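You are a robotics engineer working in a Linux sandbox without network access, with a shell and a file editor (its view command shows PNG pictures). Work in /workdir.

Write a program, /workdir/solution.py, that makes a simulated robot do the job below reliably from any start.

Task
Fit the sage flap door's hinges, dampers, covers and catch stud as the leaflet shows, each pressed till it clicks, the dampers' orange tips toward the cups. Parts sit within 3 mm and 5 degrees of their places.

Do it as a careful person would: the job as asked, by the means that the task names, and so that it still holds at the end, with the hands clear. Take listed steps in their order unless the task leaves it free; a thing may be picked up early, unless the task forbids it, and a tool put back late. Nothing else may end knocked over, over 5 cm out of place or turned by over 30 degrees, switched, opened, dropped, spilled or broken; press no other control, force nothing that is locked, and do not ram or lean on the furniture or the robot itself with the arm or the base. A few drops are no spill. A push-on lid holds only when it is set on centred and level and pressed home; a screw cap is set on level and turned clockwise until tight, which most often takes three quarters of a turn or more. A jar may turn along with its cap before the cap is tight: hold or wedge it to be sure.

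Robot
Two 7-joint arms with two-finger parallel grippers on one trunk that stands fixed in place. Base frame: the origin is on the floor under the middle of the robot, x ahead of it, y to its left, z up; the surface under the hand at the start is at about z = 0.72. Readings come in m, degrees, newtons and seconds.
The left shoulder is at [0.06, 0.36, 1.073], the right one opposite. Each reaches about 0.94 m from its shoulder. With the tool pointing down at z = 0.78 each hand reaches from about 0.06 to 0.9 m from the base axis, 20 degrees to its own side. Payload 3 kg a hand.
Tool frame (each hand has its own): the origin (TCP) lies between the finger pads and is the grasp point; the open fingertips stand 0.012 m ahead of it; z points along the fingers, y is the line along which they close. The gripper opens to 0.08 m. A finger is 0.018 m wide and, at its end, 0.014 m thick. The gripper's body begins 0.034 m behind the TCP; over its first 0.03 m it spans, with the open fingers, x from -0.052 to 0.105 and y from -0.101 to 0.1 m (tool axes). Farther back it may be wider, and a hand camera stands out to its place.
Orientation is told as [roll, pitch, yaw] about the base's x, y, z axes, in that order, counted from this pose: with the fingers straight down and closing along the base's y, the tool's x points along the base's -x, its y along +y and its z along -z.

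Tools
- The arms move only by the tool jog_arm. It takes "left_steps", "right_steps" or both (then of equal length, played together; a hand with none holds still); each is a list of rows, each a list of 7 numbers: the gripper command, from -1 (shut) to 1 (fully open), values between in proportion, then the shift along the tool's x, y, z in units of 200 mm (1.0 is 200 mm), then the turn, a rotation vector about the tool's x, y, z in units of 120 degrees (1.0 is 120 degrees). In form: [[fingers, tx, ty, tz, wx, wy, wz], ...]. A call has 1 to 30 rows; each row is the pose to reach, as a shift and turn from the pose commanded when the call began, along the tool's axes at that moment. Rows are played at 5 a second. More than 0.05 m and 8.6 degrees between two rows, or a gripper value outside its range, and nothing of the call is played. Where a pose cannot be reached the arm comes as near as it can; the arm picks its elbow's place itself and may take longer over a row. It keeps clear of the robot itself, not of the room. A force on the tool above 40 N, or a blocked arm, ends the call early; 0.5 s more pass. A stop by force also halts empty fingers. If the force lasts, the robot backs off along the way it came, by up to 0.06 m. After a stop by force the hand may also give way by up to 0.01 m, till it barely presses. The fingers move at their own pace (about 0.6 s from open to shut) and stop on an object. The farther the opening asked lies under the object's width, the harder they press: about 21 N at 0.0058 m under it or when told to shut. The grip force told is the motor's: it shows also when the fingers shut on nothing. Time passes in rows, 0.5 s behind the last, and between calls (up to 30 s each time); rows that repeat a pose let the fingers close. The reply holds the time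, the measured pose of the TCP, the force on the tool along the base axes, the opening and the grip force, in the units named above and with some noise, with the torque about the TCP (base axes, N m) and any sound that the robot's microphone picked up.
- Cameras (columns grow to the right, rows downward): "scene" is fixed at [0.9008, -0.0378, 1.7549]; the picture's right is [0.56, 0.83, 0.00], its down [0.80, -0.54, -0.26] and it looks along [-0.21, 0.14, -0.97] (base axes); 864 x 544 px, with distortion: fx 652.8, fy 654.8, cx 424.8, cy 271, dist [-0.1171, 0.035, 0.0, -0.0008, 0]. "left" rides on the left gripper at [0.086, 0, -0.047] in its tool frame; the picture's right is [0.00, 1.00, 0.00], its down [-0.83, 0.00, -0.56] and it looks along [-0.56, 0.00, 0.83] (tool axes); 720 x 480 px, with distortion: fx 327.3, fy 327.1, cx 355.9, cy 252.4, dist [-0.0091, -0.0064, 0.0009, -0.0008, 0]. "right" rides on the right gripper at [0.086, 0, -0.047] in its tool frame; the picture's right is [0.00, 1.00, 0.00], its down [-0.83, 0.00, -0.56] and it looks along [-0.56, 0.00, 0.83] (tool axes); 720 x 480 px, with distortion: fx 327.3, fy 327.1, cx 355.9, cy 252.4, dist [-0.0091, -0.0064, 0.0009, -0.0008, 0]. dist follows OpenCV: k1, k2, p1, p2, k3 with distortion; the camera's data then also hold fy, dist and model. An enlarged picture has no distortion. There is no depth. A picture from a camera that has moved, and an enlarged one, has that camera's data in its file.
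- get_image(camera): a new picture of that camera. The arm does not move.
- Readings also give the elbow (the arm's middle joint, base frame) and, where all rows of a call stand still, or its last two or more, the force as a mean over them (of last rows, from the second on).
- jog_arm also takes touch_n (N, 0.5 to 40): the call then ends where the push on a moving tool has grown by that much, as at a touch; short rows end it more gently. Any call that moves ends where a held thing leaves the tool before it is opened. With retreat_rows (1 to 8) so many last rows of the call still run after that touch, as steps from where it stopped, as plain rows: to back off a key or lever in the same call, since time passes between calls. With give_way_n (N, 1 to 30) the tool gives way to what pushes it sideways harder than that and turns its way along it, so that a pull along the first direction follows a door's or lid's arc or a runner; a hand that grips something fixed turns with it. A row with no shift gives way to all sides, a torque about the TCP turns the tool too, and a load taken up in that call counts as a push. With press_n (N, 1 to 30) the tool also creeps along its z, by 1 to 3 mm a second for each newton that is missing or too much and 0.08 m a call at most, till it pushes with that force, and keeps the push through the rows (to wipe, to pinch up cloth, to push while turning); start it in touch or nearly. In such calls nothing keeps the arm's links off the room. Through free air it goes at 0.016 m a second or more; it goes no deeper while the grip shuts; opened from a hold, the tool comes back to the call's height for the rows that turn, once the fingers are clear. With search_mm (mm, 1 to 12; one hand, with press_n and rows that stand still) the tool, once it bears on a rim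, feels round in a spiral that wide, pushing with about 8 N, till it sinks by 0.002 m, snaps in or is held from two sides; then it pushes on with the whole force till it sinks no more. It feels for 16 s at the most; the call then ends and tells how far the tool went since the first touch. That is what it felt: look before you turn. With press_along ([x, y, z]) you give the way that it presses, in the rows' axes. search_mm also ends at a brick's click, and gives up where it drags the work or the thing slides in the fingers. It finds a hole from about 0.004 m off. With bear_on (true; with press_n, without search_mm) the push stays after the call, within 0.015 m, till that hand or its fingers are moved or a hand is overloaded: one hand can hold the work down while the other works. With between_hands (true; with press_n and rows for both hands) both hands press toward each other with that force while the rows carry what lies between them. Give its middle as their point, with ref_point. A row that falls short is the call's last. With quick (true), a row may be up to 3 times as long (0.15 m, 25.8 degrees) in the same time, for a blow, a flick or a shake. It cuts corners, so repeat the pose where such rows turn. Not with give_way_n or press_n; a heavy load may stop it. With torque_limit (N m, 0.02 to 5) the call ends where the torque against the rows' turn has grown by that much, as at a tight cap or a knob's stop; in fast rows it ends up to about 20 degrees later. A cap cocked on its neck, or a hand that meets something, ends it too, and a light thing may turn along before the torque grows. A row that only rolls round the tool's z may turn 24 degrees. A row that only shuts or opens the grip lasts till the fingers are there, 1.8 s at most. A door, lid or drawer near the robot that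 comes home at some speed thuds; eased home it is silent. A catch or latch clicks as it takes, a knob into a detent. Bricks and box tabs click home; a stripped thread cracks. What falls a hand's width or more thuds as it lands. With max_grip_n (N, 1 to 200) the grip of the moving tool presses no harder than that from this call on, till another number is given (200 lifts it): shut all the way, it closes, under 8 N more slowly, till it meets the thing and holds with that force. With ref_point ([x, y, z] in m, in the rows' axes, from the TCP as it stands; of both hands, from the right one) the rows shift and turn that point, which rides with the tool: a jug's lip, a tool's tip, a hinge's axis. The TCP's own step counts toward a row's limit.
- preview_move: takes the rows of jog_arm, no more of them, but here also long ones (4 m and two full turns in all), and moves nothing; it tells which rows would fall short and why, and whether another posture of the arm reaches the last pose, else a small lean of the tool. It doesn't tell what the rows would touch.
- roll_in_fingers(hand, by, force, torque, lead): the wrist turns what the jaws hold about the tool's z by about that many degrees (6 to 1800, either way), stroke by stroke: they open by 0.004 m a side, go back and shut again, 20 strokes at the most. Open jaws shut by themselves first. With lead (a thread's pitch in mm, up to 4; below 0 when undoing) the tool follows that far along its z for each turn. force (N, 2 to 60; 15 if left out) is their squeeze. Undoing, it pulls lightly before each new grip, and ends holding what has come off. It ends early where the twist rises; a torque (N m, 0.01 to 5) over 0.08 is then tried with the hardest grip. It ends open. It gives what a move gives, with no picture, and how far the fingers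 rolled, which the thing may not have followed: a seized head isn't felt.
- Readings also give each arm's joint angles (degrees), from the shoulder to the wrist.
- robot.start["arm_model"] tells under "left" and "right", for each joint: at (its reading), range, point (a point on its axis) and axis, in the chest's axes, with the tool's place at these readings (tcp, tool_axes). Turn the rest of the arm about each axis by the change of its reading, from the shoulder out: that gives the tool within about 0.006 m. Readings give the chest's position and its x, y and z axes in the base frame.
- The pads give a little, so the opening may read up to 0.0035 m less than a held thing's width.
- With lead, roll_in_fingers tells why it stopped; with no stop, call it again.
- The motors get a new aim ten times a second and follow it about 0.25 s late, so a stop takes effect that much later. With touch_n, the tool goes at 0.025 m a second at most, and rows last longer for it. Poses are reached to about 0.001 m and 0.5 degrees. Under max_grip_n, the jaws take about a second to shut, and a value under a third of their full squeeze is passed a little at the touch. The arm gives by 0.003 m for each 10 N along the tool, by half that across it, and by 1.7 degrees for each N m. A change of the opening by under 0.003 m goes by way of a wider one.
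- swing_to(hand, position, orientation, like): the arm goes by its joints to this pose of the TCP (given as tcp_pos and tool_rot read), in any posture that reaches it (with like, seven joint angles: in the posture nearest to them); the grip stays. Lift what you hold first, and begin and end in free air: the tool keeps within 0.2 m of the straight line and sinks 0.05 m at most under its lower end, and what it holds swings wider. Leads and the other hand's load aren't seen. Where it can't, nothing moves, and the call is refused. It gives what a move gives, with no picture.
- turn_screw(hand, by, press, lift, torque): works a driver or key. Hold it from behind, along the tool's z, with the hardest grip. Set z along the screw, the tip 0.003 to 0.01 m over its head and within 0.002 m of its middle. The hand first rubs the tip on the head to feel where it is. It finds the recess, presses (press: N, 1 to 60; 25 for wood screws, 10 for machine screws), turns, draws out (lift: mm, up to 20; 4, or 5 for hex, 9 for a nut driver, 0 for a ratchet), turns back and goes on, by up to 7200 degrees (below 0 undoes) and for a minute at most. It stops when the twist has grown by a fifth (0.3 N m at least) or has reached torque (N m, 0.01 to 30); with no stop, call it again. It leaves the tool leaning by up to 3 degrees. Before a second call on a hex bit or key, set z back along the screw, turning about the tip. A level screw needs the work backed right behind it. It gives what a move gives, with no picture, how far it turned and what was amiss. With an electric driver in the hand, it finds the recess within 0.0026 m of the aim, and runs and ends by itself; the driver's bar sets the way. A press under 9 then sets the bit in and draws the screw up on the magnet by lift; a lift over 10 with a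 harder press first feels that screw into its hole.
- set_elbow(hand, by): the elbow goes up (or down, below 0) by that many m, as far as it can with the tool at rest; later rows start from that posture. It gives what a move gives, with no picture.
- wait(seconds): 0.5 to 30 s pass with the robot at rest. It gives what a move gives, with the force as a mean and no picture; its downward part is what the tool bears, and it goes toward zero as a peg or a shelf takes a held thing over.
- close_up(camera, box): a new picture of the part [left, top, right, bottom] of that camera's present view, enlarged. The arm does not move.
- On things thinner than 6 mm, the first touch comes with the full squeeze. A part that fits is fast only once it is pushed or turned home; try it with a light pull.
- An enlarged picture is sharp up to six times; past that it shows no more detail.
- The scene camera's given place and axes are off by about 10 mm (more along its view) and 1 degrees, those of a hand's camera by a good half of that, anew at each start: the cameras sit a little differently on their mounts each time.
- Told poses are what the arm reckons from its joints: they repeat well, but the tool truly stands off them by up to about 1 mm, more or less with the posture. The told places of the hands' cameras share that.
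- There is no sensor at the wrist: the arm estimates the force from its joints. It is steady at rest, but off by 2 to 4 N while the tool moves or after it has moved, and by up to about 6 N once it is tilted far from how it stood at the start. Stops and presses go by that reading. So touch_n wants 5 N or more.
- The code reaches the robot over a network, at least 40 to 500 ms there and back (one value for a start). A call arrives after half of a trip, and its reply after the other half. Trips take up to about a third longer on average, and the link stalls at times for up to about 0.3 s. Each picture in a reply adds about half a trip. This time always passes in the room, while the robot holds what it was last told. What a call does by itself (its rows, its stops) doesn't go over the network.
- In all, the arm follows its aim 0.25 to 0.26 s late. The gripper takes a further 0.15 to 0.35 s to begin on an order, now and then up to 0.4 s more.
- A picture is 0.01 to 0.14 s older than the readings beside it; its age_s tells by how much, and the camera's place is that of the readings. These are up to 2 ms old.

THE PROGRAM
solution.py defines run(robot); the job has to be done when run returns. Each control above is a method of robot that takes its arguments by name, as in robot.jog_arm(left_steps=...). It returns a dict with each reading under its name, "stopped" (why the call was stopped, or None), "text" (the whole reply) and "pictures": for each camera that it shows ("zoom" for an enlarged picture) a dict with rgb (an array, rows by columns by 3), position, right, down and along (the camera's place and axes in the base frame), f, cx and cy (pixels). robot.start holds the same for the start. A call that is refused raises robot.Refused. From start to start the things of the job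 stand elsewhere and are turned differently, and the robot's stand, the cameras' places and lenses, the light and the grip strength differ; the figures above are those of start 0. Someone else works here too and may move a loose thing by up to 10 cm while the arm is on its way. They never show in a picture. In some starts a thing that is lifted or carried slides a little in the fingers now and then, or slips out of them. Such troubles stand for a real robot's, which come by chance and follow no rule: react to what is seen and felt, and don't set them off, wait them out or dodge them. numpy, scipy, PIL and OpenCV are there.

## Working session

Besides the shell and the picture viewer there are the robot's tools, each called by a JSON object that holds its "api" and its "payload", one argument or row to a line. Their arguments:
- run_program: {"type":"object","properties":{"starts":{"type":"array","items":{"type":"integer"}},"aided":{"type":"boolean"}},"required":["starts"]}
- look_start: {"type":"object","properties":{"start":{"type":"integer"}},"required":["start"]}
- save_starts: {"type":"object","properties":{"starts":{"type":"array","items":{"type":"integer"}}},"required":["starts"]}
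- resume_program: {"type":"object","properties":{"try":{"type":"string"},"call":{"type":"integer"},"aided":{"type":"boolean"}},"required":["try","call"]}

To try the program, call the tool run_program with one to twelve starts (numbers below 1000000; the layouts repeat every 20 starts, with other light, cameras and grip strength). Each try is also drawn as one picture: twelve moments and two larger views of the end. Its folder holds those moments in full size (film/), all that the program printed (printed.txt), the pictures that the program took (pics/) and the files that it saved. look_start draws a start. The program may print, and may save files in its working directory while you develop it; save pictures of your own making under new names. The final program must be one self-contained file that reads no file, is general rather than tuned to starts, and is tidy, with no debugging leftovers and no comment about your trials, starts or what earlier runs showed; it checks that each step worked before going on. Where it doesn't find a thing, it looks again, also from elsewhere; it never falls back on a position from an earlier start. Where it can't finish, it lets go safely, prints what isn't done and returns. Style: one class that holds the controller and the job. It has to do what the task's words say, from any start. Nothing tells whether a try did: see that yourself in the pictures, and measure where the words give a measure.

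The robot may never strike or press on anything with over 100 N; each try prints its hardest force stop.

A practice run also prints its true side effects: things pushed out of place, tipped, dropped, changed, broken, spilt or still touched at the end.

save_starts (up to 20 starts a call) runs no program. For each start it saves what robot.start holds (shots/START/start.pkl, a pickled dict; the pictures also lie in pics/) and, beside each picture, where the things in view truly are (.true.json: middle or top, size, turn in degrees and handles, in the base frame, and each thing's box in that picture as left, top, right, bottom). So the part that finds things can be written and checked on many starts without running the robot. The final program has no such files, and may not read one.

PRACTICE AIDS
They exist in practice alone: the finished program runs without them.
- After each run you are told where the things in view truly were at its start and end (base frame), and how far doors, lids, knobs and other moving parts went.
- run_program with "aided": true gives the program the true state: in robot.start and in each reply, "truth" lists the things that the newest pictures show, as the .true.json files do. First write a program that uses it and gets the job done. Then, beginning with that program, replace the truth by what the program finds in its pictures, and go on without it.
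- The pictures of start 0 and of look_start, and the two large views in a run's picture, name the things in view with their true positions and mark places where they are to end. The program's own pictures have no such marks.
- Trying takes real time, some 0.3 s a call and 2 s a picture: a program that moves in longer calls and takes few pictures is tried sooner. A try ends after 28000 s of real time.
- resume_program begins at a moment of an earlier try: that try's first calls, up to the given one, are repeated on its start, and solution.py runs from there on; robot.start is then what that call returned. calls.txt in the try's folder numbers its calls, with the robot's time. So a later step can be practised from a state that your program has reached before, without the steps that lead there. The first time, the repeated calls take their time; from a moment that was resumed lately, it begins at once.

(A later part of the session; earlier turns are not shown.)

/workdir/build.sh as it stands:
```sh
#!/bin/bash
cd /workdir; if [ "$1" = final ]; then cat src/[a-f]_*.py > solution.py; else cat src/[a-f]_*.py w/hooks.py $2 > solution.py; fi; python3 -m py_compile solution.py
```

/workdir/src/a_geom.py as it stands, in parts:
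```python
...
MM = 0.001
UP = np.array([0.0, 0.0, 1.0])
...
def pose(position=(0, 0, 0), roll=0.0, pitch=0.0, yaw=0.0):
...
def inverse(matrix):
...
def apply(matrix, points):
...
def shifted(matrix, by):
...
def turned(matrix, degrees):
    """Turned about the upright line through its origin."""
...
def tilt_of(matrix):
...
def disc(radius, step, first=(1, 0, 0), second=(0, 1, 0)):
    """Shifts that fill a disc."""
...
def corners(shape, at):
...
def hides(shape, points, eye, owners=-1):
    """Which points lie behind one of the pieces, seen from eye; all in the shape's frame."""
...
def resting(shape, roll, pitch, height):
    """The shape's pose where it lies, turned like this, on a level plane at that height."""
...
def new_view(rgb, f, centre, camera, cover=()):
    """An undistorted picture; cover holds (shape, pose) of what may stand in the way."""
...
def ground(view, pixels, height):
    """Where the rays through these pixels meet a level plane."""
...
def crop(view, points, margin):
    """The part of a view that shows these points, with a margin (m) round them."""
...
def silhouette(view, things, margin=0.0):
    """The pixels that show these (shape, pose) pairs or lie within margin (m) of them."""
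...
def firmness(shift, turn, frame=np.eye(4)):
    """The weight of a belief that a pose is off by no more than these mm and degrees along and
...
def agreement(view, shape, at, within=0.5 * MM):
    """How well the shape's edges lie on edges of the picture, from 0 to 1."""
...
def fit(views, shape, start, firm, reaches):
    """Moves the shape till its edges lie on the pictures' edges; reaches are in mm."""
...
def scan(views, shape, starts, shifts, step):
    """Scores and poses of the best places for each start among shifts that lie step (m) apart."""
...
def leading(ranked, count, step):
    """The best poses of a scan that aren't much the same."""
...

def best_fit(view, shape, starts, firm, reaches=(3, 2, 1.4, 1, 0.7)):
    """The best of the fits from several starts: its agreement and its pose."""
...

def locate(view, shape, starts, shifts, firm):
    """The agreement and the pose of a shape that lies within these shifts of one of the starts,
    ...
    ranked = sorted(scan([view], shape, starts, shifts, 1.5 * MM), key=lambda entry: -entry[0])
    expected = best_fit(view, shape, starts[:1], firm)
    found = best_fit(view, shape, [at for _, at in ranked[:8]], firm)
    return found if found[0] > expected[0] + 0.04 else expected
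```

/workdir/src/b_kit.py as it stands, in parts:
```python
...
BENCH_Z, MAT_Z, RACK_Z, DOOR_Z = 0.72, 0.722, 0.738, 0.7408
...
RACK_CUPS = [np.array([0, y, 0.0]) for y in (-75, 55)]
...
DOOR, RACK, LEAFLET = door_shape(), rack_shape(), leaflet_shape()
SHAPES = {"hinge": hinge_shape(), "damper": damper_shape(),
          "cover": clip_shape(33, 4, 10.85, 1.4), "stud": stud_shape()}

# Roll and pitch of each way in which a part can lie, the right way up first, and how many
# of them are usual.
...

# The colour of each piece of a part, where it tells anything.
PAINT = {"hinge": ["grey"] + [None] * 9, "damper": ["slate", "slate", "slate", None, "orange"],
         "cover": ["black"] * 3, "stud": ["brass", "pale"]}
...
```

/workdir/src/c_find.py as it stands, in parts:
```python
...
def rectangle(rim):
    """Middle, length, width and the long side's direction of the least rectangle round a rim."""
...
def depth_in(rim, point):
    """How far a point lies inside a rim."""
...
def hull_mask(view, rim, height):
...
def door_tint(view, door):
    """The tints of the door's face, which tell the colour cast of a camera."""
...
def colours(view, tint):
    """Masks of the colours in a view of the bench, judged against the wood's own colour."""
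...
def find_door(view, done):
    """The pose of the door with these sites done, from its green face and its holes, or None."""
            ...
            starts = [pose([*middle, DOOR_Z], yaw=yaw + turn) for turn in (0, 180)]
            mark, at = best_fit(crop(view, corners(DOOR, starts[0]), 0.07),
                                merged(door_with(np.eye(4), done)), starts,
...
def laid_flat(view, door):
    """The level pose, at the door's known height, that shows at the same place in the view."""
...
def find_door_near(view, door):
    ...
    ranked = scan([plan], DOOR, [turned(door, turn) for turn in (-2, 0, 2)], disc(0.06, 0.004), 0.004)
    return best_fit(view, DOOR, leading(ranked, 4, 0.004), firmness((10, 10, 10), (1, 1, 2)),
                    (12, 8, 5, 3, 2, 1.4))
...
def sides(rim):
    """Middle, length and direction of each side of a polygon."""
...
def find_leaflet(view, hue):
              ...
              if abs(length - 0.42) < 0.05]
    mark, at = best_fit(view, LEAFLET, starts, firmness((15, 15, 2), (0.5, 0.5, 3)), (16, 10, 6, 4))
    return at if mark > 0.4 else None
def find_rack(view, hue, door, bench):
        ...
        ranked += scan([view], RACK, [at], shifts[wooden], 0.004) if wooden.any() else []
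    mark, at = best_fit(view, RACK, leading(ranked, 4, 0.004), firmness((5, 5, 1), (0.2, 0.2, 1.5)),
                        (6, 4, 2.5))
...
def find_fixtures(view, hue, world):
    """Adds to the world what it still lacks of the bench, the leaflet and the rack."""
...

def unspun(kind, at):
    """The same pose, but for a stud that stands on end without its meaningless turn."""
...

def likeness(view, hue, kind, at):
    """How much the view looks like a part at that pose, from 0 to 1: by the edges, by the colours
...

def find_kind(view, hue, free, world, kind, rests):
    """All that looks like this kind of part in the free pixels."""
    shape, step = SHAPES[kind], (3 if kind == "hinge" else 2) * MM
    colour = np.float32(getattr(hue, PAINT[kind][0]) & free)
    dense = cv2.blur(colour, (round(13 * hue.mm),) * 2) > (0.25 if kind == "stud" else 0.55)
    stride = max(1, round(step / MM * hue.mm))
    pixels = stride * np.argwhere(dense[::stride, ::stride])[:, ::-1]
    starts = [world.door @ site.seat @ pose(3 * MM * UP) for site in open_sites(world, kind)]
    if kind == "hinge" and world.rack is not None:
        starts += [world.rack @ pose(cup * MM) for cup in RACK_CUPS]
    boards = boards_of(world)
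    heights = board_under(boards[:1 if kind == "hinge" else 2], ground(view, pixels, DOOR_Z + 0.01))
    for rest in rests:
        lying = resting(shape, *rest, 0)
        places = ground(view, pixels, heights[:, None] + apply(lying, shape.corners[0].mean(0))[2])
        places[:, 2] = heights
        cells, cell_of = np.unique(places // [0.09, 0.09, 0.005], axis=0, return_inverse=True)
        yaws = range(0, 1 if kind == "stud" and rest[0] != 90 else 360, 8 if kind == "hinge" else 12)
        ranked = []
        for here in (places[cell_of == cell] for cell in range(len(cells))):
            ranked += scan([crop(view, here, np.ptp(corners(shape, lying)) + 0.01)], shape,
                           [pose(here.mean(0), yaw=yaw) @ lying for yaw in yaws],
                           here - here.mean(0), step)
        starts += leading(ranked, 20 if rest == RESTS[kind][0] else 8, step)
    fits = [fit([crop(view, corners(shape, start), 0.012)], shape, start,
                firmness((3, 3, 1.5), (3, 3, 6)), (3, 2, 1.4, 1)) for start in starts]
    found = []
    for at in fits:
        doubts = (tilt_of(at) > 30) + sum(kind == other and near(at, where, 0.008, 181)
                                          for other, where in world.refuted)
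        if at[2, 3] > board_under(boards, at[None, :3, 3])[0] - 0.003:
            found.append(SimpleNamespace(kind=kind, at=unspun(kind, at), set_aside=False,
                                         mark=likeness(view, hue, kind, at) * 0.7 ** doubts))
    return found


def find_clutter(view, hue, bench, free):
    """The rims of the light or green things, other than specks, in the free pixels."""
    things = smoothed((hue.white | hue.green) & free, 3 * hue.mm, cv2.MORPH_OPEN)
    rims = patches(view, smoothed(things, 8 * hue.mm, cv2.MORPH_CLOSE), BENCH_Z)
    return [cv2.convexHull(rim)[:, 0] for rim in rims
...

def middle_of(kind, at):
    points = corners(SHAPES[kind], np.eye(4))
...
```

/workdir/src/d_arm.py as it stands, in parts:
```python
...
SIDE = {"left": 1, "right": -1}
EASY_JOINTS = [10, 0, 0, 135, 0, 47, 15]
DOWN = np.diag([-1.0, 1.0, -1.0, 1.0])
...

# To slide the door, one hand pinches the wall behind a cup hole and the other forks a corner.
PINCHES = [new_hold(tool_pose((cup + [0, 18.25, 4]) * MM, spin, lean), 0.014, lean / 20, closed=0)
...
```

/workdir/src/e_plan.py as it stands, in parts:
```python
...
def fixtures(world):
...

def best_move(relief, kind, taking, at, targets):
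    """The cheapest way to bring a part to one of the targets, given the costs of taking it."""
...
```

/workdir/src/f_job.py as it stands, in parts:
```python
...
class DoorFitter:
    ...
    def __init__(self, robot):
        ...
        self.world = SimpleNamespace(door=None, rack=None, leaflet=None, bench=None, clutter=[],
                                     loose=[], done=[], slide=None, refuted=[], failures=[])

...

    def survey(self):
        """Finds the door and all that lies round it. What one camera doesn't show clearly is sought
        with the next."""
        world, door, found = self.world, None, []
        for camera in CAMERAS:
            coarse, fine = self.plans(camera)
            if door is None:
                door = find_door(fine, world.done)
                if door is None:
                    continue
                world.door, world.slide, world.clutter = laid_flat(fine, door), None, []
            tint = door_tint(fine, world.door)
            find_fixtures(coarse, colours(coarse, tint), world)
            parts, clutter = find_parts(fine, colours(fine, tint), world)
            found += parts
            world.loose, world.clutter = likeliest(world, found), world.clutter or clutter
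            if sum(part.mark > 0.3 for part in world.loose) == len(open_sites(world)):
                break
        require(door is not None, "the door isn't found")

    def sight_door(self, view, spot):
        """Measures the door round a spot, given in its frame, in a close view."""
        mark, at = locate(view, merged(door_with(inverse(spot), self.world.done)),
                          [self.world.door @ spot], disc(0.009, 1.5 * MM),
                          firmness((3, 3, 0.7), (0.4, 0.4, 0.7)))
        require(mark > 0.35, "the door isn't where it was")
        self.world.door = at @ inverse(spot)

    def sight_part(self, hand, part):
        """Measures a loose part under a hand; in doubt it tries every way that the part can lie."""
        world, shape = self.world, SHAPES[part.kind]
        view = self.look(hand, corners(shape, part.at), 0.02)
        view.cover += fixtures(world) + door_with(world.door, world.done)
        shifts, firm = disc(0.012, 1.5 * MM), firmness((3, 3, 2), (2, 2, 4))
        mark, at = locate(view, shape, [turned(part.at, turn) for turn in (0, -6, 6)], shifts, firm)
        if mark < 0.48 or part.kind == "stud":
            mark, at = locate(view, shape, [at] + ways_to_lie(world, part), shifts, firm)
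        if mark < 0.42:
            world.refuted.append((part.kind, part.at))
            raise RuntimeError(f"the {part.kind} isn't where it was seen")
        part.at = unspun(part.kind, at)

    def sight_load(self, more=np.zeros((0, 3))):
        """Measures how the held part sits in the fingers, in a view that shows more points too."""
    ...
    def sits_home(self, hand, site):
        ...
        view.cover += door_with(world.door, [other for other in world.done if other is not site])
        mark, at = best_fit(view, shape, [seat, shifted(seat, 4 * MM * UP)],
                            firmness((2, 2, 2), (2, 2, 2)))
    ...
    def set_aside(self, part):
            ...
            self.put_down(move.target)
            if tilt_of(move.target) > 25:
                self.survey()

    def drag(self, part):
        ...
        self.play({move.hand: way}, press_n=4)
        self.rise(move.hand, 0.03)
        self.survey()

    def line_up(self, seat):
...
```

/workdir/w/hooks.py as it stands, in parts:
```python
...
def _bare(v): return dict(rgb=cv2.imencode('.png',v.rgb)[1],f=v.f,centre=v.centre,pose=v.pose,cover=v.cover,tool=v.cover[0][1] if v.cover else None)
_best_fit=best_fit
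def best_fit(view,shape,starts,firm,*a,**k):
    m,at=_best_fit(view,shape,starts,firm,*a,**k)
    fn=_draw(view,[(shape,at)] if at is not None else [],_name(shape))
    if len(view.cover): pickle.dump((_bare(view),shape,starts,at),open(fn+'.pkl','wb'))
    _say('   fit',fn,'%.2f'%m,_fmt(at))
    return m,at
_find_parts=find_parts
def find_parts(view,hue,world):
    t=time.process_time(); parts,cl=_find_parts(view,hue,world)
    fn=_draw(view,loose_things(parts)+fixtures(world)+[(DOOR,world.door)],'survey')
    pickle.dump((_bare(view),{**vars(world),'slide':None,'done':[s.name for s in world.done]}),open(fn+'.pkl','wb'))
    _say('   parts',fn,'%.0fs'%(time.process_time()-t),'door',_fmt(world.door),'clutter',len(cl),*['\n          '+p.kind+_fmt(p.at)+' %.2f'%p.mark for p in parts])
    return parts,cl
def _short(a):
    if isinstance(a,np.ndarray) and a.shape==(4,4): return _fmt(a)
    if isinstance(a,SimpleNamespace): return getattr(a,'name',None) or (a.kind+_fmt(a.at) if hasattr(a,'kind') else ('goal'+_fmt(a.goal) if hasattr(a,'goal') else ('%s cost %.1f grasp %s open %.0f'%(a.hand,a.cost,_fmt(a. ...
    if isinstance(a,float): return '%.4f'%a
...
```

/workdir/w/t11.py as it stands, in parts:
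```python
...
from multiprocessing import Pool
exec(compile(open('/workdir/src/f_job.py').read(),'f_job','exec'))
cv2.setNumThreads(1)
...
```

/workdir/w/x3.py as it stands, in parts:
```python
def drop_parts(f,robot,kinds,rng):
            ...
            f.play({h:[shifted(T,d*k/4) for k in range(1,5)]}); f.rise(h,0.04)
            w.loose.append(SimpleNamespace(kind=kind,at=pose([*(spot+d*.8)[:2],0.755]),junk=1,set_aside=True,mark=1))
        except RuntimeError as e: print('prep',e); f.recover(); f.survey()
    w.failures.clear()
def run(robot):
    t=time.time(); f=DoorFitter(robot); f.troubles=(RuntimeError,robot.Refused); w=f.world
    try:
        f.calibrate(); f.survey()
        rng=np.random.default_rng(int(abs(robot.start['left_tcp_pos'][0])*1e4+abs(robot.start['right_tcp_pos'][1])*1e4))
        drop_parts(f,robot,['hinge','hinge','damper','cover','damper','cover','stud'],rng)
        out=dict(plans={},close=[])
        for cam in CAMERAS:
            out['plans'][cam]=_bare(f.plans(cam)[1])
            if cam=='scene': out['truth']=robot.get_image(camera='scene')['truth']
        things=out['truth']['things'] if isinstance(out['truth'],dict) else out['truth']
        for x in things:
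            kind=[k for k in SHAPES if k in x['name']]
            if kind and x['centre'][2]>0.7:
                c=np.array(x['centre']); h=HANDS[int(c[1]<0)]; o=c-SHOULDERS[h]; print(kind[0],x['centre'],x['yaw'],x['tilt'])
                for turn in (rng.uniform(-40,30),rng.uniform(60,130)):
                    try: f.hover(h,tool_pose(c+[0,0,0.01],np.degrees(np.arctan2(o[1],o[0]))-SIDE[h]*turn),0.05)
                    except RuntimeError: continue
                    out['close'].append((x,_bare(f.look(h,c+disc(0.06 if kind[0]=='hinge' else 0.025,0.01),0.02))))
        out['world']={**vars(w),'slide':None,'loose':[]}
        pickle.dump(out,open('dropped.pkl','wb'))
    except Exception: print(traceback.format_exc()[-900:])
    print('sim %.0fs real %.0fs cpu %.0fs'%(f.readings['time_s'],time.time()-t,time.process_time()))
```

View /workdir/w/a.png

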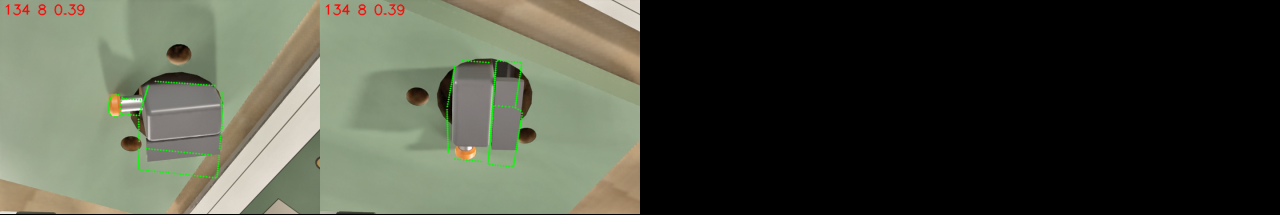

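```bash
cd /workdir; export OMP_NUM_THREADS=1 OPENBLAS_NUM_THREADS=1; python3 - <<'E'
import sys; sys.path.insert(0,'w'); from ed import *
C='src/c_find.py'
cut(C,'def unspun','def likeness','''def lacks(world, kind):
    return sum(part.kind == kind for part in world.loose) < len(open_sites(world, kind))


def middle_of(kind, at):
    points = corners(SHAPES[kind], np.eye(4))
    return apply(at, (points.min(0) + points.max(0)) / 2)


def apart(part, other):
    """The distance between the middles of two parts; infinite unless they are of one kind."""
    middles = [middle_of(one.kind, one.at)[:2] for one in (part, other)]
    return norm(middles[0] - middles[1]) if part.kind == other.kind else np.inf


def overlap(part, other):
    """Whether two parts take up much the same place on the bench."""
    bodies = [cv2.convexHull(np.float32(apply(one.at, SHAPES[one.kind].corners[0])[:, :2] / MM))
              for one in (part, other)]
    return cv2.intersectConvexConvex(*bodies)[0] > 0.3 * min(map(cv2.contourArea, bodies))


def unspun(kind, at):
    """The same pose, but for a stud that stands on end without its meaningless turn."""
    on_end = kind == "stud" and abs(at[2, 2]) > 0.8
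    return turned(at, -np.degrees(np.arctan2(at[1, 0], at[0, 0]))) if on_end else at


def yaws_of(kind, rest, step):
    return [0] if kind == "stud" and rest[0] % 180 == 0 else range(0, 360, step)


''')
cut(C,'def find_kind','def find_clutter','''def find_kind(view, hue, free, world, kind, rests):
    """All that looks like this kind of part in the free pixels."""
    shape, step, boards = SHAPES[kind], STEPS[kind], boards_of(world)
    colour = np.float32(getattr(hue, PAINT[kind][0]) & free)
    dense = cv2.blur(colour, (round(13 * hue.mm),) * 2) > (0.25 if kind == "stud" else 0.55)
    stride = max(1, round(step / MM * hue.mm))
    pixels = stride * np.argwhere(dense[::stride, ::stride])[:, ::-1]
    starts = [world.door @ site.seat @ pose(3 * MM * UP) for site in open_sites(world, kind)]
    starts += [part.at for part in world.earlier if part.kind == kind]
    if kind == "hinge" and world.rack is not None:
        starts += [world.rack @ pose(cup * MM) for cup in RACK_CUPS]
    heights = board_under(boards[:1 if kind == "hinge" else 2], ground(view, pixels, DOOR_Z + 0.01))
    for rest in rests:
        lying = resting(shape, *rest, 0)
        places = ground(view, pixels, heights[:, None] + apply(lying, shape.corners[0].mean(0))[2])
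        places[:, 2] = heights
        cells, cell_of = np.unique(places // [0.09, 0.09, 0.005], axis=0, return_inverse=True)
        ranked = []
        for here in (places[cell_of == cell] for cell in range(len(cells))):
            ranked += scan([crop(view, here, np.ptp(corners(shape, lying)) + 0.01)], shape,
                           [pose(here.mean(0), yaw=yaw) @ lying
                            for yaw in yaws_of(kind, rest, 8 if kind == "hinge" else 12)],
                           here - here.mean(0), step)
        starts += leading(ranked, 20 if rest == RESTS[kind][0] else 8, step)
    found = []
    for start in starts:
        at = fit([crop(view, corners(shape, start), 0.012)], shape, start,
                 firmness((3, 3, 1.5), (3, 3, 6)), (3, 2, 1.4, 1))
        part = SimpleNamespace(kind=kind, at=at, set_aside=False)
        doubts = sum(apart(part, other) < 0.008 for other in world.refuted)
        part.mark = likeness(view, hue, kind, at) * 0.7 ** doubts
        if at[2, 3] > board_under(boards, at[None, :3, 3])[0] - 0.003:
            found.append(part)
    return found


def find_closely(views, world, part):
    """The mark and the pose of a part near the place where it seems to be, in views from several
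    sides. Where no steady way to lie fits well, it may be leaning on something."""
    kind, shape, step = part.kind, SHAPES[part.kind], STEPS[part.kind]
    heights = board_under(boards_of(world), corners(shape, part.at))
    levels = np.arange(heights.min() - 0.008, heights.max() + 0.007, 1.5 * step)
    place = np.r_[middle_of(kind, part.at)[:2], levels.mean()]
    shifts = np.vstack([disc(6 * step, step) + (level - place[2]) * UP for level in levels])
    things = fixtures(world) + door_with(world.door, world.done)
    covered = [new_view(view.rgb, view.f, view.centre, view.pose, view.cover + things)
               for view in views]
    for rests, count in ((RESTS[kind], 12), (RESTS[kind] + LEANS[kind], 24)):
        starts = [pose(place, yaw=yaw) @ resting(shape, *rest, 0)
                  for rest in rests for yaw in yaws_of(kind, rest, 15)]
        starts = [part.at] + leading(scan(views, shape, starts, shifts, step), count, step)
        mark, at = best_fit(covered, shape, starts, firmness((6, 6, 8), (10, 10, 10)),
                            (5, 3.5, 2.5, 1.8, 1.3, 1))
        if mark > 0.55:
            break
    return mark, unspun(kind, at)


''')
s=open('/workdir/'+C).read()
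i=s.index('def middle_of',s.index('def find_clutter'))
s=s[:i]+'''def sightings(view, hue, world, thorough):
    """Yields what looks like the parts that the world still lacks in a plan view, the likeliest
    first; also notes the clutter. A thorough search takes in odd ways to lie and faint signs."""
    leaflet = [thing for thing in fixtures(world) if thing[0] is LEAFLET]
    known = silhouette(view, leaflet + door_with(world.door, world.done)[1:], 0.003)
    free = hull_mask(view, world.bench, BENCH_Z) & ~known & (view.rgb[..., 0] > 0)

    def search(*kinds):
        found = [part for kind in kinds if lacks(world, kind) for part in find_kind(
            view, hue, free, world, kind, RESTS[kind][:None if thorough else USUAL[kind]])]
        tried = []
        for part in sorted(found, key=lambda entry: -entry.mark):
            alike = [other for other in tried if other.kind == part.kind]
            if (lacks(world, part.kind) and part.mark > (0.1 if thorough else 0.22)
                    and len(alike) < 4 and all(apart(part, other) > 0.01 for other in alike)
                    and not any(overlap(part, other) for other in world.loose)):
                tried.append(part)
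                yield part

    yield from search("hinge")
    free &= ~silhouette(view, loose_things(world.loose), 0.003)
    world.clutter = world.clutter or find_clutter(
        view, hue, world.bench, free & ~silhouette(view, [(DOOR, world.door)], 0.004))
    for rim in world.clutter:
        if rectangle(rim)[1] > 0.06 and not thorough:
            free &= ~hull_mask(view, rim, BENCH_Z)
    yield from search("damper", "cover", "stud")
'''
open('/workdir/'+C,'w').write(s)
A='src/a_geom.py'
cut(A,'def best_fit','def locate','''def best_fit(views, shape, starts, firm, reaches=(3, 2, 1.4, 1, 0.7)):
    """The best of the fits from several starts: its agreement and its pose."""
    fits = [fit(views, shape, start, firm, reaches) for start in starts]
    marks = [np.mean([agreement(view, shape, at, 0.7 * reaches[-1] * MM) for view in views])
             for at in fits]
    return max(zip(marks, fits), key=lambda entry: entry[0], default=(0.0, None))


''')
sub(A,'expected = best_fit(view,','expected = best_fit([view],','found = best_fit(view,','found = best_fit([view],')
sub(C,'best_fit(crop(view, corners(DOOR, starts[0]), 0.07),','best_fit([crop(view, corners(DOOR, starts[0]), 0.07)],','best_fit(view, DOOR,','best_fit([view], DOOR,','best_fit(view, LEAFLET','best_fit([view], LEAFLET','best_fit(view, RACK','best_fit([view], RACK')
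B='src/b_kit.py'
cut(B,'# Roll and pitch of each way','# The colour of each','''# Roll and pitch of each way in which a part can lie, the right way up first; how many of them are
# usual; the ways in which it may lean on something; and the step in which it is sought.
RESTS = {"hinge": [(-19, 0), (-4, 0), (180, 0), (0, 130), (0, -130), (-38, 0), (-19, 35), (-19, -35)],
         "damper": [(0, 0), (180, 0), (0, 90), (0, -90), (-90, 0), (51, 0)],
         "cover": [(0, 0), (180, 0), (0, 90), (90, 0)],
         "stud": [(0, 0), (180, 0), (90, 0), (57, 0)]}
USUAL = {"hinge": 2, "damper": 1, "cover": 1, "stud": 4}
ALL_ROUND = [(roll, pitch) for pitch in range(-75, 76, 25)
             for roll in np.arange(0, 359, 360 / round(14 * np.cos(np.radians(pitch))))]
LEANS = {"hinge": list(itertools.product(range(-45, 31, 12), [*range(-45, 46, 15), 90, 135, 180, 225, 270])),
         "damper": ALL_ROUND, "cover": ALL_ROUND, "stud": [(30, 0), (120, 0), (150, 0)]}
STEPS = {"hinge": 3 * MM, "damper": 2 * MM, "cover": 2 * MM, "stud": 2 * MM}

''')
E='src/e_plan.py'
sub(E,'def best_move(','''def viewing_move(world, part):
    """The hand and its two poses, a quarter turn apart, that show a part best."""
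    points = corners(SHAPES[part.kind], part.at)
    place = pose([*middle_of(part.kind, part.at)[:2], BENCH_Z + 0.115])
    costs = hold_costs(present_relief(world), VIEWPOINTS, place)
    for index, hold in enumerate(VIEWPOINTS):
        eye = apply(place @ hold.tool, (0.086, 0, -0.047))
        costs[:, index] += sum(4 * hides(shape, *(apply(inverse(at), p) for p in (points, eye))).mean()
                               for shape, at in fixtures(world) + door_with(world.door, world.done))
    turns = (np.arange(len(VIEWPOINTS)) * 15 + 180) % 360 - 180
    costs = costs[:, :, None] + np.array([np.roll(costs, -k, 1) for k in range(len(turns))]).transpose(1, 2, 0)
    costs += np.abs(turns - 90) / 40 + np.where(turns < 40, np.inf, 0)
    hand, first, more = np.unravel_index(costs.argmin(), costs.shape)
    return SimpleNamespace(cost=costs.min(), hand=HANDS[hand],
                           tools=[place @ VIEWPOINTS[k % len(turns)].tool for k in (first, first + more)])


def best_move(''')
D='src/d_arm.py'
sub(D,'# To slide the door, one','''VIEWPOINTS = [new_hold(tool_pose((0, 0, 0), yaw), 0.06, 0) for yaw in range(0, 360, 15)]

# To slide the door, one''')
F='src/f_job.py'
cut(F,'    def survey(self)','    def sight_door','''    def survey(self):
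        """Finds the door and all that lies round it. What one look doesn't show is sought more
        thoroughly, and then with the other cameras."""
        world, door = self.world, None
        world.earlier, world.loose, world.clutter, world.slide = world.loose, [], [], None
        for number, camera in enumerate(("scene", *CAMERAS)):
            coarse, fine = self.plans(camera)
            if door is None:
                door = find_door(fine, world.done)
                if door is None:
                    continue
                world.door = laid_flat(fine, door)
            tint = door_tint(fine, world.door)
            find_fixtures(coarse, colours(coarse, tint), world)
            for part in sightings(fine, colours(fine, tint), world, thorough=number > 0):
                unmoved = [other for other in world.earlier if apart(part, other) < 0.005]
                if unmoved:
                    world.loose += unmoved[:1]
                else:
                    self.study(part)
            if len(world.loose) == len(open_sites(world)):
                break
        require(door is not None, "the door isn't found")

    def study(self, part):
        """Looks from two sides at what seems to be a part, and adds it to the world if it is."""
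        world, views = self.world, []
        move = viewing_move(world, part)
        if move.cost < np.inf:
            for tool in move.tools:
                self.hover(move.hand, tool, 0)
                views.append(self.look(move.hand, corners(SHAPES[part.kind], part.at), 0.035))
            mark, at = find_closely(views, world, part)
            found = SimpleNamespace(kind=part.kind, at=at, set_aside=part.set_aside)
            if mark > 0.45 and all(apart(found, other) > 0.01 for other in world.loose):
                world.loose.append(found)
                world.clutter = [rim for rim in world.clutter
                                 if depth_in(rim, middle_of(part.kind, at)) < -0.005]
                return True
        world.refuted.append(part)
        return False

''')
cut(F,'    def sight_part','    def sight_load','''    def sight_part(self, hand, part):
        """Measures a loose part under a hand."""
        world, shape = self.world, SHAPES[part.kind]
        view = self.look(hand, corners(shape, part.at), 0.02)
        view.cover += fixtures(world) + door_with(world.door, world.done)
        mark, at = locate(view, shape, [turned(part.at, turn) for turn in (0, -6, 6)],
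                          disc(0.012, 1.5 * MM), firmness((3, 3, 1.5), (2, 2, 4)))
        require(mark > 0.42, f"the {part.kind} isn't where it was seen")
        part.at = unspun(part.kind, at)

''')
sub(F,'best_fit(view, shape, [seat,','best_fit([view], shape, [seat,',
'loose=[], done=[], slide=None, refuted=[], failures=[])','loose=[], earlier=[], done=[], slide=None, refuted=[],\n                                     failures=[])')
E
grep -n "likeliest\|find_parts\|ways_to_lie" src/*.py w/hooks.py; cat w/t11.py
```

```text
src/a_geom.py:364:    """Pairs each visible edge sample with the likeliest picture edge within reach (m). Gives the
src/c_find.py:298:    """Yields what looks like the parts that the world still lacks in a plan view, the likeliest
w/hooks.py:26:_find_parts=find_parts
w/hooks.py:27:def find_parts(view,hue,world):
w/hooks.py:28:    t=time.process_time(); parts,cl=_find_parts(view,hue,world)
# offline survey + mock job on saved first surveys
from t2 import *
from multiprocessing import Pool
exec(compile(open('/workdir/src/f_job.py').read(),'f_job','exec'))
cv2.setNumThreads(1)
class Mock(DoorFitter):
    def __init__(s,w): s.world=w; s.o=[]
    def set_aside(s,p):
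        w=s.world; t=taking_now(w,p)
        if tilt_of(p.at)>150:
            m=lifting_move(w,p,t); require(m.cost<np.inf,'lift'); m=spare_move(w,p,taking_over(p.kind,m.hand,m.grasp))
        else: m=spare_move(w,p,t)
        require(m.cost<np.inf,'aside '+p.kind); s.o.append('aside-'+p.kind[0]+m.hand[0].upper()); p.at=m.target; p.set_aside=tilt_of(p.at)<25
    def drag(s,p):
        m=dragging_move(s.world,p); require(m.cost<np.inf,'drag '+p.kind); s.o.append('DRAG-'+p.kind[0]); p.at=shifted(p.at,m.shift*0.85)
    def slide_door(s):
        w=s.world; s.o.append('slide')
        for p in w.loose:
            if on_door(w,p): p.at=w.slide.goal@inverse(w.door)@p.at
            p.set_aside=False
        w.door=w.slide.goal; w.slide=None
    def fit_part(s,p,site):
        w=s.world; m=fitting_move(present_relief(w,p),p.kind,taking_now(w,p),p.at,w.door@site.seat)
        s.o.append('%s%s%.0f'%(p.kind[0],m.hand[0].upper(),m.cost)); w.loose=[q for q in w.loose if q is not p]; w.done.append(site)
def mock(w):
    f=Mock(w)
    try:
        for _ in range(20):
            if open_sites(w): f.advance()
    except RuntimeError as e: f.o.append('FAIL '+str(e))
    if open_sites(w): f.o.append('NOTDONE')
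    return f.o
def one(name):
    t0=time.time(); i=int(name.split('start')[-1]); pl,D,truth=load(i%20)
    if '_' in name: pl,w0=survey_of(sorted(glob.glob(f'runs/{name}/*survey.pkl'))[0]); D=w0.door
    tint=door_tint(pl,D)
    p2=plan_view([pl],np.r_[D[:2,3],BENCH_Z],0.56,0.0014); hue=colours(p2,tint)
    w=SimpleNamespace(door=D,bench=None,leaflet=None,rack=None,done=[],refuted=[],failures=[],slide=None); find_fixtures(p2,hue,w)
    parts,w.clutter=find_parts(pl,colours(pl,tint),w); w.loose=parts
    im=draw(pl,loose_things(w.loose)+fixtures(w),2)
    for c in w.clutter+[w.bench]: cv2.polylines(im,[np.int32(project(pl,np.c_[c,np.full(len(c),BENCH_Z)]))],True,(0,0,255),3)
    cv2.imwrite(f'w/sv_{name}.jpg',cv2.resize(im,(400,400),interpolation=cv2.INTER_AREA))
    pickle.dump(w,open(f'data/world_{name}.pkl','wb'))
    o=['' if w.leaflet is not None else 'no-leaflet','' if w.rack is not None else 'no-rack']
    for x in truth[1:8]:
        kind=[k for k in SHAPES if k in x['name']][0]
        e=[(np.linalg.norm(middle_of(kind,p.at)[:2]-x['centre'][:2]),p) for p in parts if p.kind==kind]
        if not e: o.append('MISSING-'+kind); continue
        d,p=min(e,key=lambda e:e[0]); dy=0 if kind=='stud' else abs((yaw_of(p.at)-x['yaw']+90*(1+(kind!='cover')))%(180*(1+(kind!='cover')))-90*(1+(kind!='cover')))
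        if d>.008 or dy>6 or abs(tilt_of(p.at)-x['tilt'])>10: o.append(kind+'!!')
    o+=['m%d'%(100*min(p.mark for p in parts))]
    return name+' '+' '.join(o+mock(w))+' %.0fs'%(time.time()-t0)
if __name__=='__main__':
    names=sys.argv[1:] or ['start%d'%i for i in range(20)]+sorted({f.split('/')[1] for f in glob.glob('runs/01[4-9]*/*survey.pkl')+glob.glob('runs/0[2-9]*/*survey.pkl')})
    for r in Pool(2).imap(one,names): print(r,flush=True)
```

```bash
cd /workdir; export OMP_NUM_THREADS=1 OPENBLAS_NUM_THREADS=1; python3 - <<'E'
import sys; sys.path.insert(0,'w'); from ed import *
E='src/e_plan.py'
cut(E,'def viewing_move','def best_move','''def viewing_move(world, part):
    """The hand and its two poses, about a quarter turn apart, that show a part best."""
    points = corners(SHAPES[part.kind], part.at)
    place = pose([*middle_of(part.kind, part.at)[:2], BENCH_Z + 0.115])
    tools = [place @ hold.tool for hold in VIEWPOINTS]
    hidden = [sum(hides(shape, apply(inverse(at), points), apply(inverse(at) @ tool, HAND_EYE)).mean()
                  for shape, at in fixtures(world) + door_with(world.door, world.done))
              for tool in tools]
    costs = hold_costs(present_relief(world), VIEWPOINTS, place) + np.multiply(4, hidden)
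    return min((SimpleNamespace(cost=own[k] + own[k - steps] + abs(steps - 6) / 3, hand=hand,
                                tools=(tools[k], tools[k - steps]))
                for hand, own in zip(HANDS, costs) for k in range(len(tools))
                for steps in range(3, 9)), key=lambda move: move.cost)


''')
D='src/d_arm.py'
sub(D,'EASY_JOINTS =','HAND_EYE = (0.086, 0, -0.047)\nEASY_JOINTS =')
C='src/c_find.py'
sub(C,'part = SimpleNamespace(kind=kind, at=at, set_aside=False)','part = SimpleNamespace(kind=kind, at=at)')
F='src/f_job.py'
sub(F,'''unmoved = [other for other in world.earlier if apart(part, other) < 0.005]''','''unmoved = [other for other in world.earlier
                           if not other.approached and apart(part, other) < 0.005]''',
'found = SimpleNamespace(kind=part.kind, at=at, set_aside=part.set_aside)','found = SimpleNamespace(kind=part.kind, at=at, approached=False, set_aside=False)',
'< -0.005]','< -0.01]',
'''        world, shape = self.world, SHAPES[part.kind]
        view = self.look(hand, corners(shape, part.at), 0.02)''','''        world, shape, part.approached = self.world, SHAPES[part.kind], True
        view = self.look(hand, corners(shape, part.at), 0.02)''',
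'''            if tilt_of(move.target) > 25:
                self.survey()''','''            if tilt_of(move.target) > 25:
                self.find_again(part)''',
'''        self.rise(move.hand, 0.03)
        self.survey()''','''        self.rise(move.hand, 0.03)
        part.at = shifted(part.at, move.shift / 2)
        self.find_again(part)''',
'    def sight_door(','''    def find_again(self, part):
        """Finds a part that has just been tipped or pushed."""
        self.world.loose = [other for other in self.world.loose if other is not part]
        if not self.study(part):
            self.survey()

    def sight_door(''')
H='w/hooks.py'
cut(H,'_best_fit=best_fit','def _short','''_best_fit=best_fit
def best_fit(views,shape,starts,firm,*a,**k):
    m,at=_best_fit(views,shape,starts,firm,*a,**k)
    for view in views:
        fn=_draw(view,[(shape,at)] if at is not None else [],_name(shape))
        if len(view.cover): pickle.dump((_bare(view),shape,starts,at),open(fn+'.pkl','wb'))
    _say('   fit',fn,'%.2f'%m,_fmt(at))
    return m,at
_sightings=sightings
def sightings(view,hue,world,thorough):
    t=time.process_time(); ps=[]; w={**vars(world),'slide':None,'loose':[],'done':[s.name for s in world.done]}
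    for p in _sightings(view,hue,world,thorough):
        _say('   seen',p.kind+_fmt(p.at),'%.2f'%p.mark); ps.append(p); yield p
    fn=_draw(view,loose_things(ps)+fixtures(world)+[(DOOR,world.door)],'survey')
    pickle.dump((_bare(view),w),open(fn+'.pkl','wb'))
    _say('   parts',fn,'%.0fs'%(time.process_time()-t),'door',_fmt(world.door),'clutter',len(world.clutter),'loose',len(world.loose))
''')
E
cat > w/t12.py <<'E'
# survey on dropped parts, with a mock study
from dd import *
from multiprocessing import Pool
cv2.setNumThreads(1)
def one(r):
    t0=time.process_time(); w,t,d=dropped(r); w.loose=[]; w.earlier=[]; w.clutter=[]; o=[]
    for n,cam in enumerate(('scene','scene','left','right')):
        v=unbare(d['plans'][cam]); o.append('|')
        for p in sightings(v,colours(v,door_tint(v,w.door)),w,n>0):
            e,x=min(((norm(middle_of(p.kind,p.at)[:2]-x['centre'][:2]),x) for x in t if x['kind']==p.kind),key=lambda e:e[0])
            ok=e<6*STEPS[p.kind] and not x.get('got')
            o.append('%s%d%s'%(p.kind[0],100*p.mark,'(%d,e%d)'%(x['tilt'],e*1e3) if ok else 'x%d'%(e*1e3)))
            if ok:
                x['got']=1; w.loose.append(p); w.clutter=[rim for rim in w.clutter if depth_in(rim,middle_of(p.kind,p.at))<-0.01]
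            else: w.refuted.append(p)
        if len(w.loose)==len(t): break
    return r[-3:]+' '+' '.join(o)+' missing '+str([(x['kind'],x['tilt']) for x in t if not x.get('got')])+' %.0fs'%(time.process_time()-t0)
if __name__=='__main__':
    for o in Pool(2).imap(one,[r for r in RUNS if len(sys.argv)<2 or r[-3:] in sys.argv[1:]]): print(o,flush=True)
E
cd w; time python3 t12.py
```

```text
121 | h45(0,e0) h28(28,e4) c67(180,e3) c57(0,e1) s45(90,e0) | d60(90,e0) d44(95,e0) missing [] 29s
124 | h57(19,e0) h56(19,e0) s76(180,e0) c51(177,e3) c49(0,e2) d46(0,e2) | d53(90,e1) missing [] 35s
129 | h60(23,e2) c67(180,e3) s46(90,e0) d41(180,e3) c39(25,e2) | h57(42,e0) d47(90,e0) missing [] 77s
131 | h45(35,e1) h22x647 c57(0,e1) d53(180,e0) d50(180,e1) c47(0,e0) s41(90,e0) | h31(135,e3) missing [] 70s
134 | h55(2,e2) h33(15,e3) s64(57,e0) c59(0,e0) c58(0,e0) d36(90,e2) d29(126,e8) missing [] 14s
137 | h57(19,e0) h39(12,e4) c73(180,e0) s58(90,e0) c57(180,e0) d52(180,e1) d32(90,e0) missing [] 17s
real	2m6.556s
user	4m1.576s
sys	0m0.582s
```

```bash
cd /workdir; python3 - <<'E'
s=open('w/x3.py').read(); s=s[:s.index('def run(robot)')]
s=s.replace("junk=1,set_aside=True,mark=1","junk=1,set_aside=True,approached=True")
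s+='''def run(robot):
    t=time.time(); f=DoorFitter(robot); f.troubles=(RuntimeError,robot.Refused); w=f.world
    try:
        f.calibrate(); f.survey()
        rng=np.random.default_rng(int(abs(robot.start['left_tcp_pos'][0])*1e4+abs(robot.start['right_tcp_pos'][1])*1e4))
        drop_parts(f,robot,['damper','cover','damper','cover','stud'],rng)
        f.survey(); n=0
        show=lambda: ' '.join('%s%d'%(p.kind[0],tilt_of(p.at)) for p in w.loose if p.kind!='hinge')
        print('dropped',show())
        for k in range(14):
            ps=[p for p in w.loose if tilt_of(p.at)>28 and p.kind!='hinge']
            if not ps: break
            ps.sort(key=lambda p:(taking_now(w,p).min()==np.inf,sum(norm(t[:2,3]-p.at[:2,3])<0.03 for h,t in w.failures)))
            p=ps[0]; print('%.0f try %s%d'%(f.readings['time_s'],p.kind[0],tilt_of(p.at)),end=' ')
            try:
                if taking_now(w,p).min()<np.inf: f.set_aside(p)
                else: print('drag',end=' '); f.drag(p)
            except f.troubles as e: print('!',e,end=' '); f.recover(); f.survey()
            print('->',show())
    except Exception: print(traceback.format_exc()[-900:])
    print('sim %.0fs real %.0fs cpu %.0fs'%(f.readings['time_s'],time.time()-t,time.process_time()))
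'''
open('w/x4.py','w').write(s)
E
./build.sh dev w/x4.py
```

```text
(no output)
```

{"api": "run_program", "payload": {
  "starts": [141,144,149,154]
}}

```text
start 141: the program ran to its end; ended at 859 s after 352 calls; force stops 0; side effects: none; picture: runs/024_start141/film.png
truly, at the start (base frame, m): sage flap door middle [0.51, -0.116, 0.731], turned -91.0 degrees; press-in hinge middle [0.411, 0.155, 0.746], turned -90.0 degrees; soft-close damper middle [0.293, -0.156, 0.731], turned -7.0 degrees; arm cover middle [0.331, -0.318, 0.727], turned -61.0 degrees; press-in hinge middle [0.541, 0.155, 0.746], turned -90.0 degrees; soft-close damper middle [0.306, 0.033, 0.731], turned 85.0 degrees; arm cover middle [0.373, 0.07, 0.729], turned 32.0 degrees; catch stud middle [0.25, 0.064, 0.73], turned 59.0 degrees; surge cartridge middle [0.535, -0.495, 0.732], turned -90.0 degrees; flap door leaflet middle [0.785, -0.034, 0.794], turned -88.0 degrees; yellow socket breaker middle [0.664, -0.505, 0.761], turned -90.0 degrees; black leakage switch middle [0.775, -0.44, 0.761], turned -90.0 degrees; green light breaker middle [0.664, -0.555, 0.761], turned -90.0 degrees; green earth bar middle [0.523, -0.58, 0.731], turned -90.0 degrees; surge protector base middle [0.775, -0.5, 0.749], turned -90.0 degrees; purple hob breaker middle [0.664, -0.605, 0.761], turned -90.0 degrees
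truly, at the end (base frame, m): sage flap door middle [0.51, -0.116, 0.731], turned -91.0 degrees; soft-close damper middle [0.293, -0.156, 0.731], turned -7.0 degrees; arm cover middle [0.331, -0.318, 0.727], turned -61.0 degrees; press-in hinge middle [0.541, 0.155, 0.746], turned -90.0 degrees; soft-close damper middle [0.466, -0.01, 0.752], turned -9.0 degrees; arm cover middle [0.579, -0.001, 0.742], turned -2.0 degrees; catch stud middle [0.36, -0.025, 0.729], turned -148.0 degrees; flap door leaflet middle [0.785, -0.034, 0.794], turned -88.0 degrees; blue neutral bar middle [0.523, -0.68, 0.731], turned -90.0 degrees; green earth bar middle [0.523, -0.58, 0.731], turned -90.0 degrees
prep there is no way to move the cover
    self.stand_back(camera)
    ~~~~~~~~~~~~~~~^^^^^^^^
  File "solution.py", line 1569, in stand_back
    self.park(*HANDS)
    ~~~~~~~~~^^^^^^^^
  File "solution.py", line 2068, in _pk
    t=self.readings['time_s']; _park(self,*hands)
                               ~~~~~^^^^^^^^^^^^^
  File "solution.py", line 1551, in park
    self.travel(hand, tool_pose(place, yaw))
    ~~~~~~~~~~~^^^^^^^^^^^^^^^^^^^^^^^^^^^^^
  File "solution.py", line 1541, in travel
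    self.follow(hand, swing(hand, self.tool(hand), ends[1], 0.04))
    ~~~~~~~~~~~^^^^^^^^^^^^^^^^^^^^^^^^^^^^^^^^^^^^^^^^^^^^^^^^^^^
  File "solution.py", line 1510, in follow
    require(near(self.tool(hand), leg[-1], 0.008, 1.5), "a move fell short")
    ~~~~~~~^^^^^^^^^^^^^^^^^^^^^^^^^^^^^^^^^^^^^^^^^^^^^^^^^^^^^^^^^^^^^^^^^
  File "solution.py", line 1455, in require
    raise RuntimeError(trouble)
RuntimeError: a move fell short

sim 859s real 806s cpu 359s

start 144: the program ran to its end; ended at 780 s after 374 calls; force stops 0; side effects: none; picture: runs/024_start144/film.png
truly, at the start (base frame, m): sage flap door middle [0.621, 0.02, 0.731], turned -42.0 degrees; press-in hinge middle [0.313, 0.065, 0.738], turned 4.0 degrees; soft-close damper middle [0.457, -0.031, 0.731], turned 175.0 degrees; arm cover middle [0.419, -0.071, 0.727], turned -116.0 degrees; press-in hinge middle [0.45, 0.244, 0.746], turned -45.0 degrees; soft-close damper middle [0.541, -0.124, 0.731], turned 6.0 degrees; arm cover middle [0.585, -0.208, 0.727], turned -2.0 degrees; catch stud middle [0.473, -0.092, 0.73], turned 7.0 degrees; surge cartridge middle [0.905, -0.219, 0.732], turned -45.0 degrees; flap door leaflet middle [0.815, 0.252, 0.794], turned -48.0 degrees; green earth bar middle [0.957, -0.288, 0.731], turned -45.0 degrees; yellow socket breaker middle [1.003, -0.135, 0.761], turned -45.0 degrees
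truly, at the end (base frame, m): sage flap door middle [0.621, 0.02, 0.731], turned -42.0 degrees; press-in hinge middle [0.313, 0.065, 0.738], turned 4.0 degrees; soft-close damper middle [0.47, 0.076, 0.752], turned -42.0 degrees; arm cover middle [0.552, 0.09, 0.748], turned 6.0 degrees; press-in hinge middle [0.45, 0.244, 0.746], turned -45.0 degrees; soft-close damper middle [0.637, -0.053, 0.752], turned -42.0 degrees; arm cover middle [0.585, -0.208, 0.727], turned -2.0 degrees; catch stud middle [0.6, 0.04, 0.751], turned 68.0 degrees; flap door leaflet middle [0.815, 0.252, 0.794], turned -48.0 degrees; surge cartridge middle [0.905, -0.219, 0.732], turned -45.0 degrees; black leakage switch middle [1.036, -0.011, 0.761], turned -45.0 degrees; yellow socket breaker middle [1.003, -0.135, 0.761], turned -45.0 degrees
prep the cover isn't where it was seen
dropped c1 c0 d179 s85 d90
539 try d179 -> c1 c0 s85 d90 d0
610 try s85 -> c1 c0 d90 d0 s179
645 try d90 -> c1 c0 d0 s179 d0
699 try s179 -> c1 c0 d0 d0 s0
sim 780s real 602s cpu 141s

start 149: the program ran to its end; ended at 1333 s after 590 calls; force stops 0; side effects: none; picture: runs/024_start149/film.png
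truly, at the start (base frame, m): sage flap door middle [0.536, -0.164, 0.731], turned -100.0 degrees; press-in hinge middle [0.461, 0.105, 0.746], turned -90.0 degrees; soft-close damper middle [0.352, 0.042, 0.731], turned 162.0 degrees; arm cover middle [0.352, -0.422, 0.727], turned 72.0 degrees; press-in hinge middle [0.572, 0.132, 0.738], turned -172.0 degrees; soft-close damper middle [0.341, -0.128, 0.731], turned -104.0 degrees; arm cover middle [0.356, -0.063, 0.727], turned -140.0 degrees; catch stud middle [0.374, -0.199, 0.73], turned -104.0 degrees; surge cartridge middle [0.585, -0.545, 0.732], turned -90.0 degrees; flap door leaflet middle [0.885, -0.191, 0.794], turned -97.0 degrees; yellow socket breaker middle [0.714, -0.555, 0.761], turned -90.0 degrees; black leakage switch middle [0.825, -0.49, 0.761], turned -90.0 degrees
truly, at the end (base frame, m): sage flap door middle [0.536, -0.164, 0.731], turned -100.0 degrees; press-in hinge middle [0.461, 0.105, 0.746], turned -90.0 degrees; soft-close damper middle [0.526, -0.015, 0.752], turned -156.0 degrees; arm cover middle [0.352, -0.422, 0.727], turned 72.0 degrees; press-in hinge middle [0.572, 0.132, 0.738], turned -172.0 degrees; soft-close damper middle [0.466, -0.228, 0.752], turned -99.0 degrees; arm cover middle [0.588, -0.289, 0.746], turned -74.0 degrees; catch stud middle [0.411, -0.163, 0.727], turned 171.0 degrees
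prep there is no way to move the cover
dropped d179 d1 s92 c135 c88
849 try d179 ! a move fell short -> d1 d179 c88 s92 c135
978 try d179 -> d1 c88 s92 c135 d0
1048 try c88 drag ! the cover can't be taken -> d0 d1 s92 c88 c135
1100 try s92 drag -> d0 d1 c88 c135 s57
1127 try c88 drag ! the cover can't be taken -> d0 d1 s57 c88 c135
1139 try c88 drag ! the cover can't be taken -> d0 s57 d1 c88 c135
1139 try c88 drag ! the cover can't be taken -> d0 d1 s57 c135 c88
1139 try c135 drag ! the cover can't be taken -> d0 s57 d1 c135 c88
1139 try c135 drag ! the cover can't be taken -> d0 d1 s57 c88 c135
1139 try c88 drag ! the cover can't be taken -> d0 d1 s57 c88 c135
1139 try c88 drag ! the cover can't be taken -> d0 d1 s57 c88 c135
1139 try c88 drag ! the cover can't be taken -> d0 d1 s57 c135 c88
1139 try c135 drag ! the cover can't be taken -> d0 d1 s57 c135 c88
1139 try c135 drag ! the cover can't be taken -> d0 d1 s57 c135 c88
sim 1139s real 1355s cpu 595s

start 154: the program ran to its end; ended at 843 s after 384 calls; force stops 0; side effects: none; picture: runs/024_start154/film.png
truly, at the start (base frame, m): sage flap door middle [0.616, 0.04, 0.731], turned -44.0 degrees; press-in hinge middle [0.358, 0.153, 0.746], turned -45.0 degrees; soft-close damper middle [0.367, 0.251, 0.731], turned 136.0 degrees; arm cover middle [0.56, -0.17, 0.727], turned -162.0 degrees; press-in hinge middle [0.45, 0.244, 0.746], turned -45.0 degrees; soft-close damper middle [0.616, -0.202, 0.731], turned 89.0 degrees; arm cover middle [0.496, -0.036, 0.729], turned -37.0 degrees; catch stud middle [0.534, -0.112, 0.73], turned 131.0 degrees; flap door leaflet middle [0.801, 0.236, 0.794], turned -46.0 degrees; surge cartridge middle [0.905, -0.219, 0.732], turned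 -45.0 degrees; green earth bar middle [0.957, -0.288, 0.731], turned -45.0 degrees; yellow socket breaker middle [1.003, -0.135, 0.761], turned -45.0 degrees
truly, at the end (base frame, m): sage flap door middle [0.616, 0.04, 0.731], turned -44.0 degrees; press-in hinge middle [0.358, 0.153, 0.746], turned -45.0 degrees; soft-close damper middle [0.498, 0.112, 0.752], turned -45.0 degrees; press-in hinge middle [0.45, 0.244, 0.746], turned -45.0 degrees; soft-close damper middle [0.578, 0.071, 0.752], turned 0.0 degrees; arm cover middle [0.709, 0.03, 0.748], turned -15.0 degrees; catch stud middle [0.628, -0.034, 0.751], turned 41.0 degrees; flap door leaflet middle [0.801, 0.236, 0.794], turned -46.0 degrees; surge cartridge middle [0.905, -0.219, 0.732], turned -45.0 degrees; yellow socket breaker middle [1.003, -0.135, 0.761], turned -45.0 degrees; black leakage switch middle [1.036, -0.011, 0.761], turned -45.0 degrees; green earth bar middle [0.957, -0.288, 0.731], turned -45.0 degrees; green light breaker middle [1.039, -0.17, 0.761], turned -45.0 degrees
dropped c4 s93 d179 d90 c15
554 try d179 -> c4 s93 d90 c15 d0
623 try d90 -> c4 s93 c15 d0 d1
684 try s93 drag -> c4 c15 d0 d1 s92
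731 try s92 -> c4 c15 d0 d1 s179
770 try s179 -> c4 c15 d0 d1 s0
sim 843s real 604s cpu 123s
```

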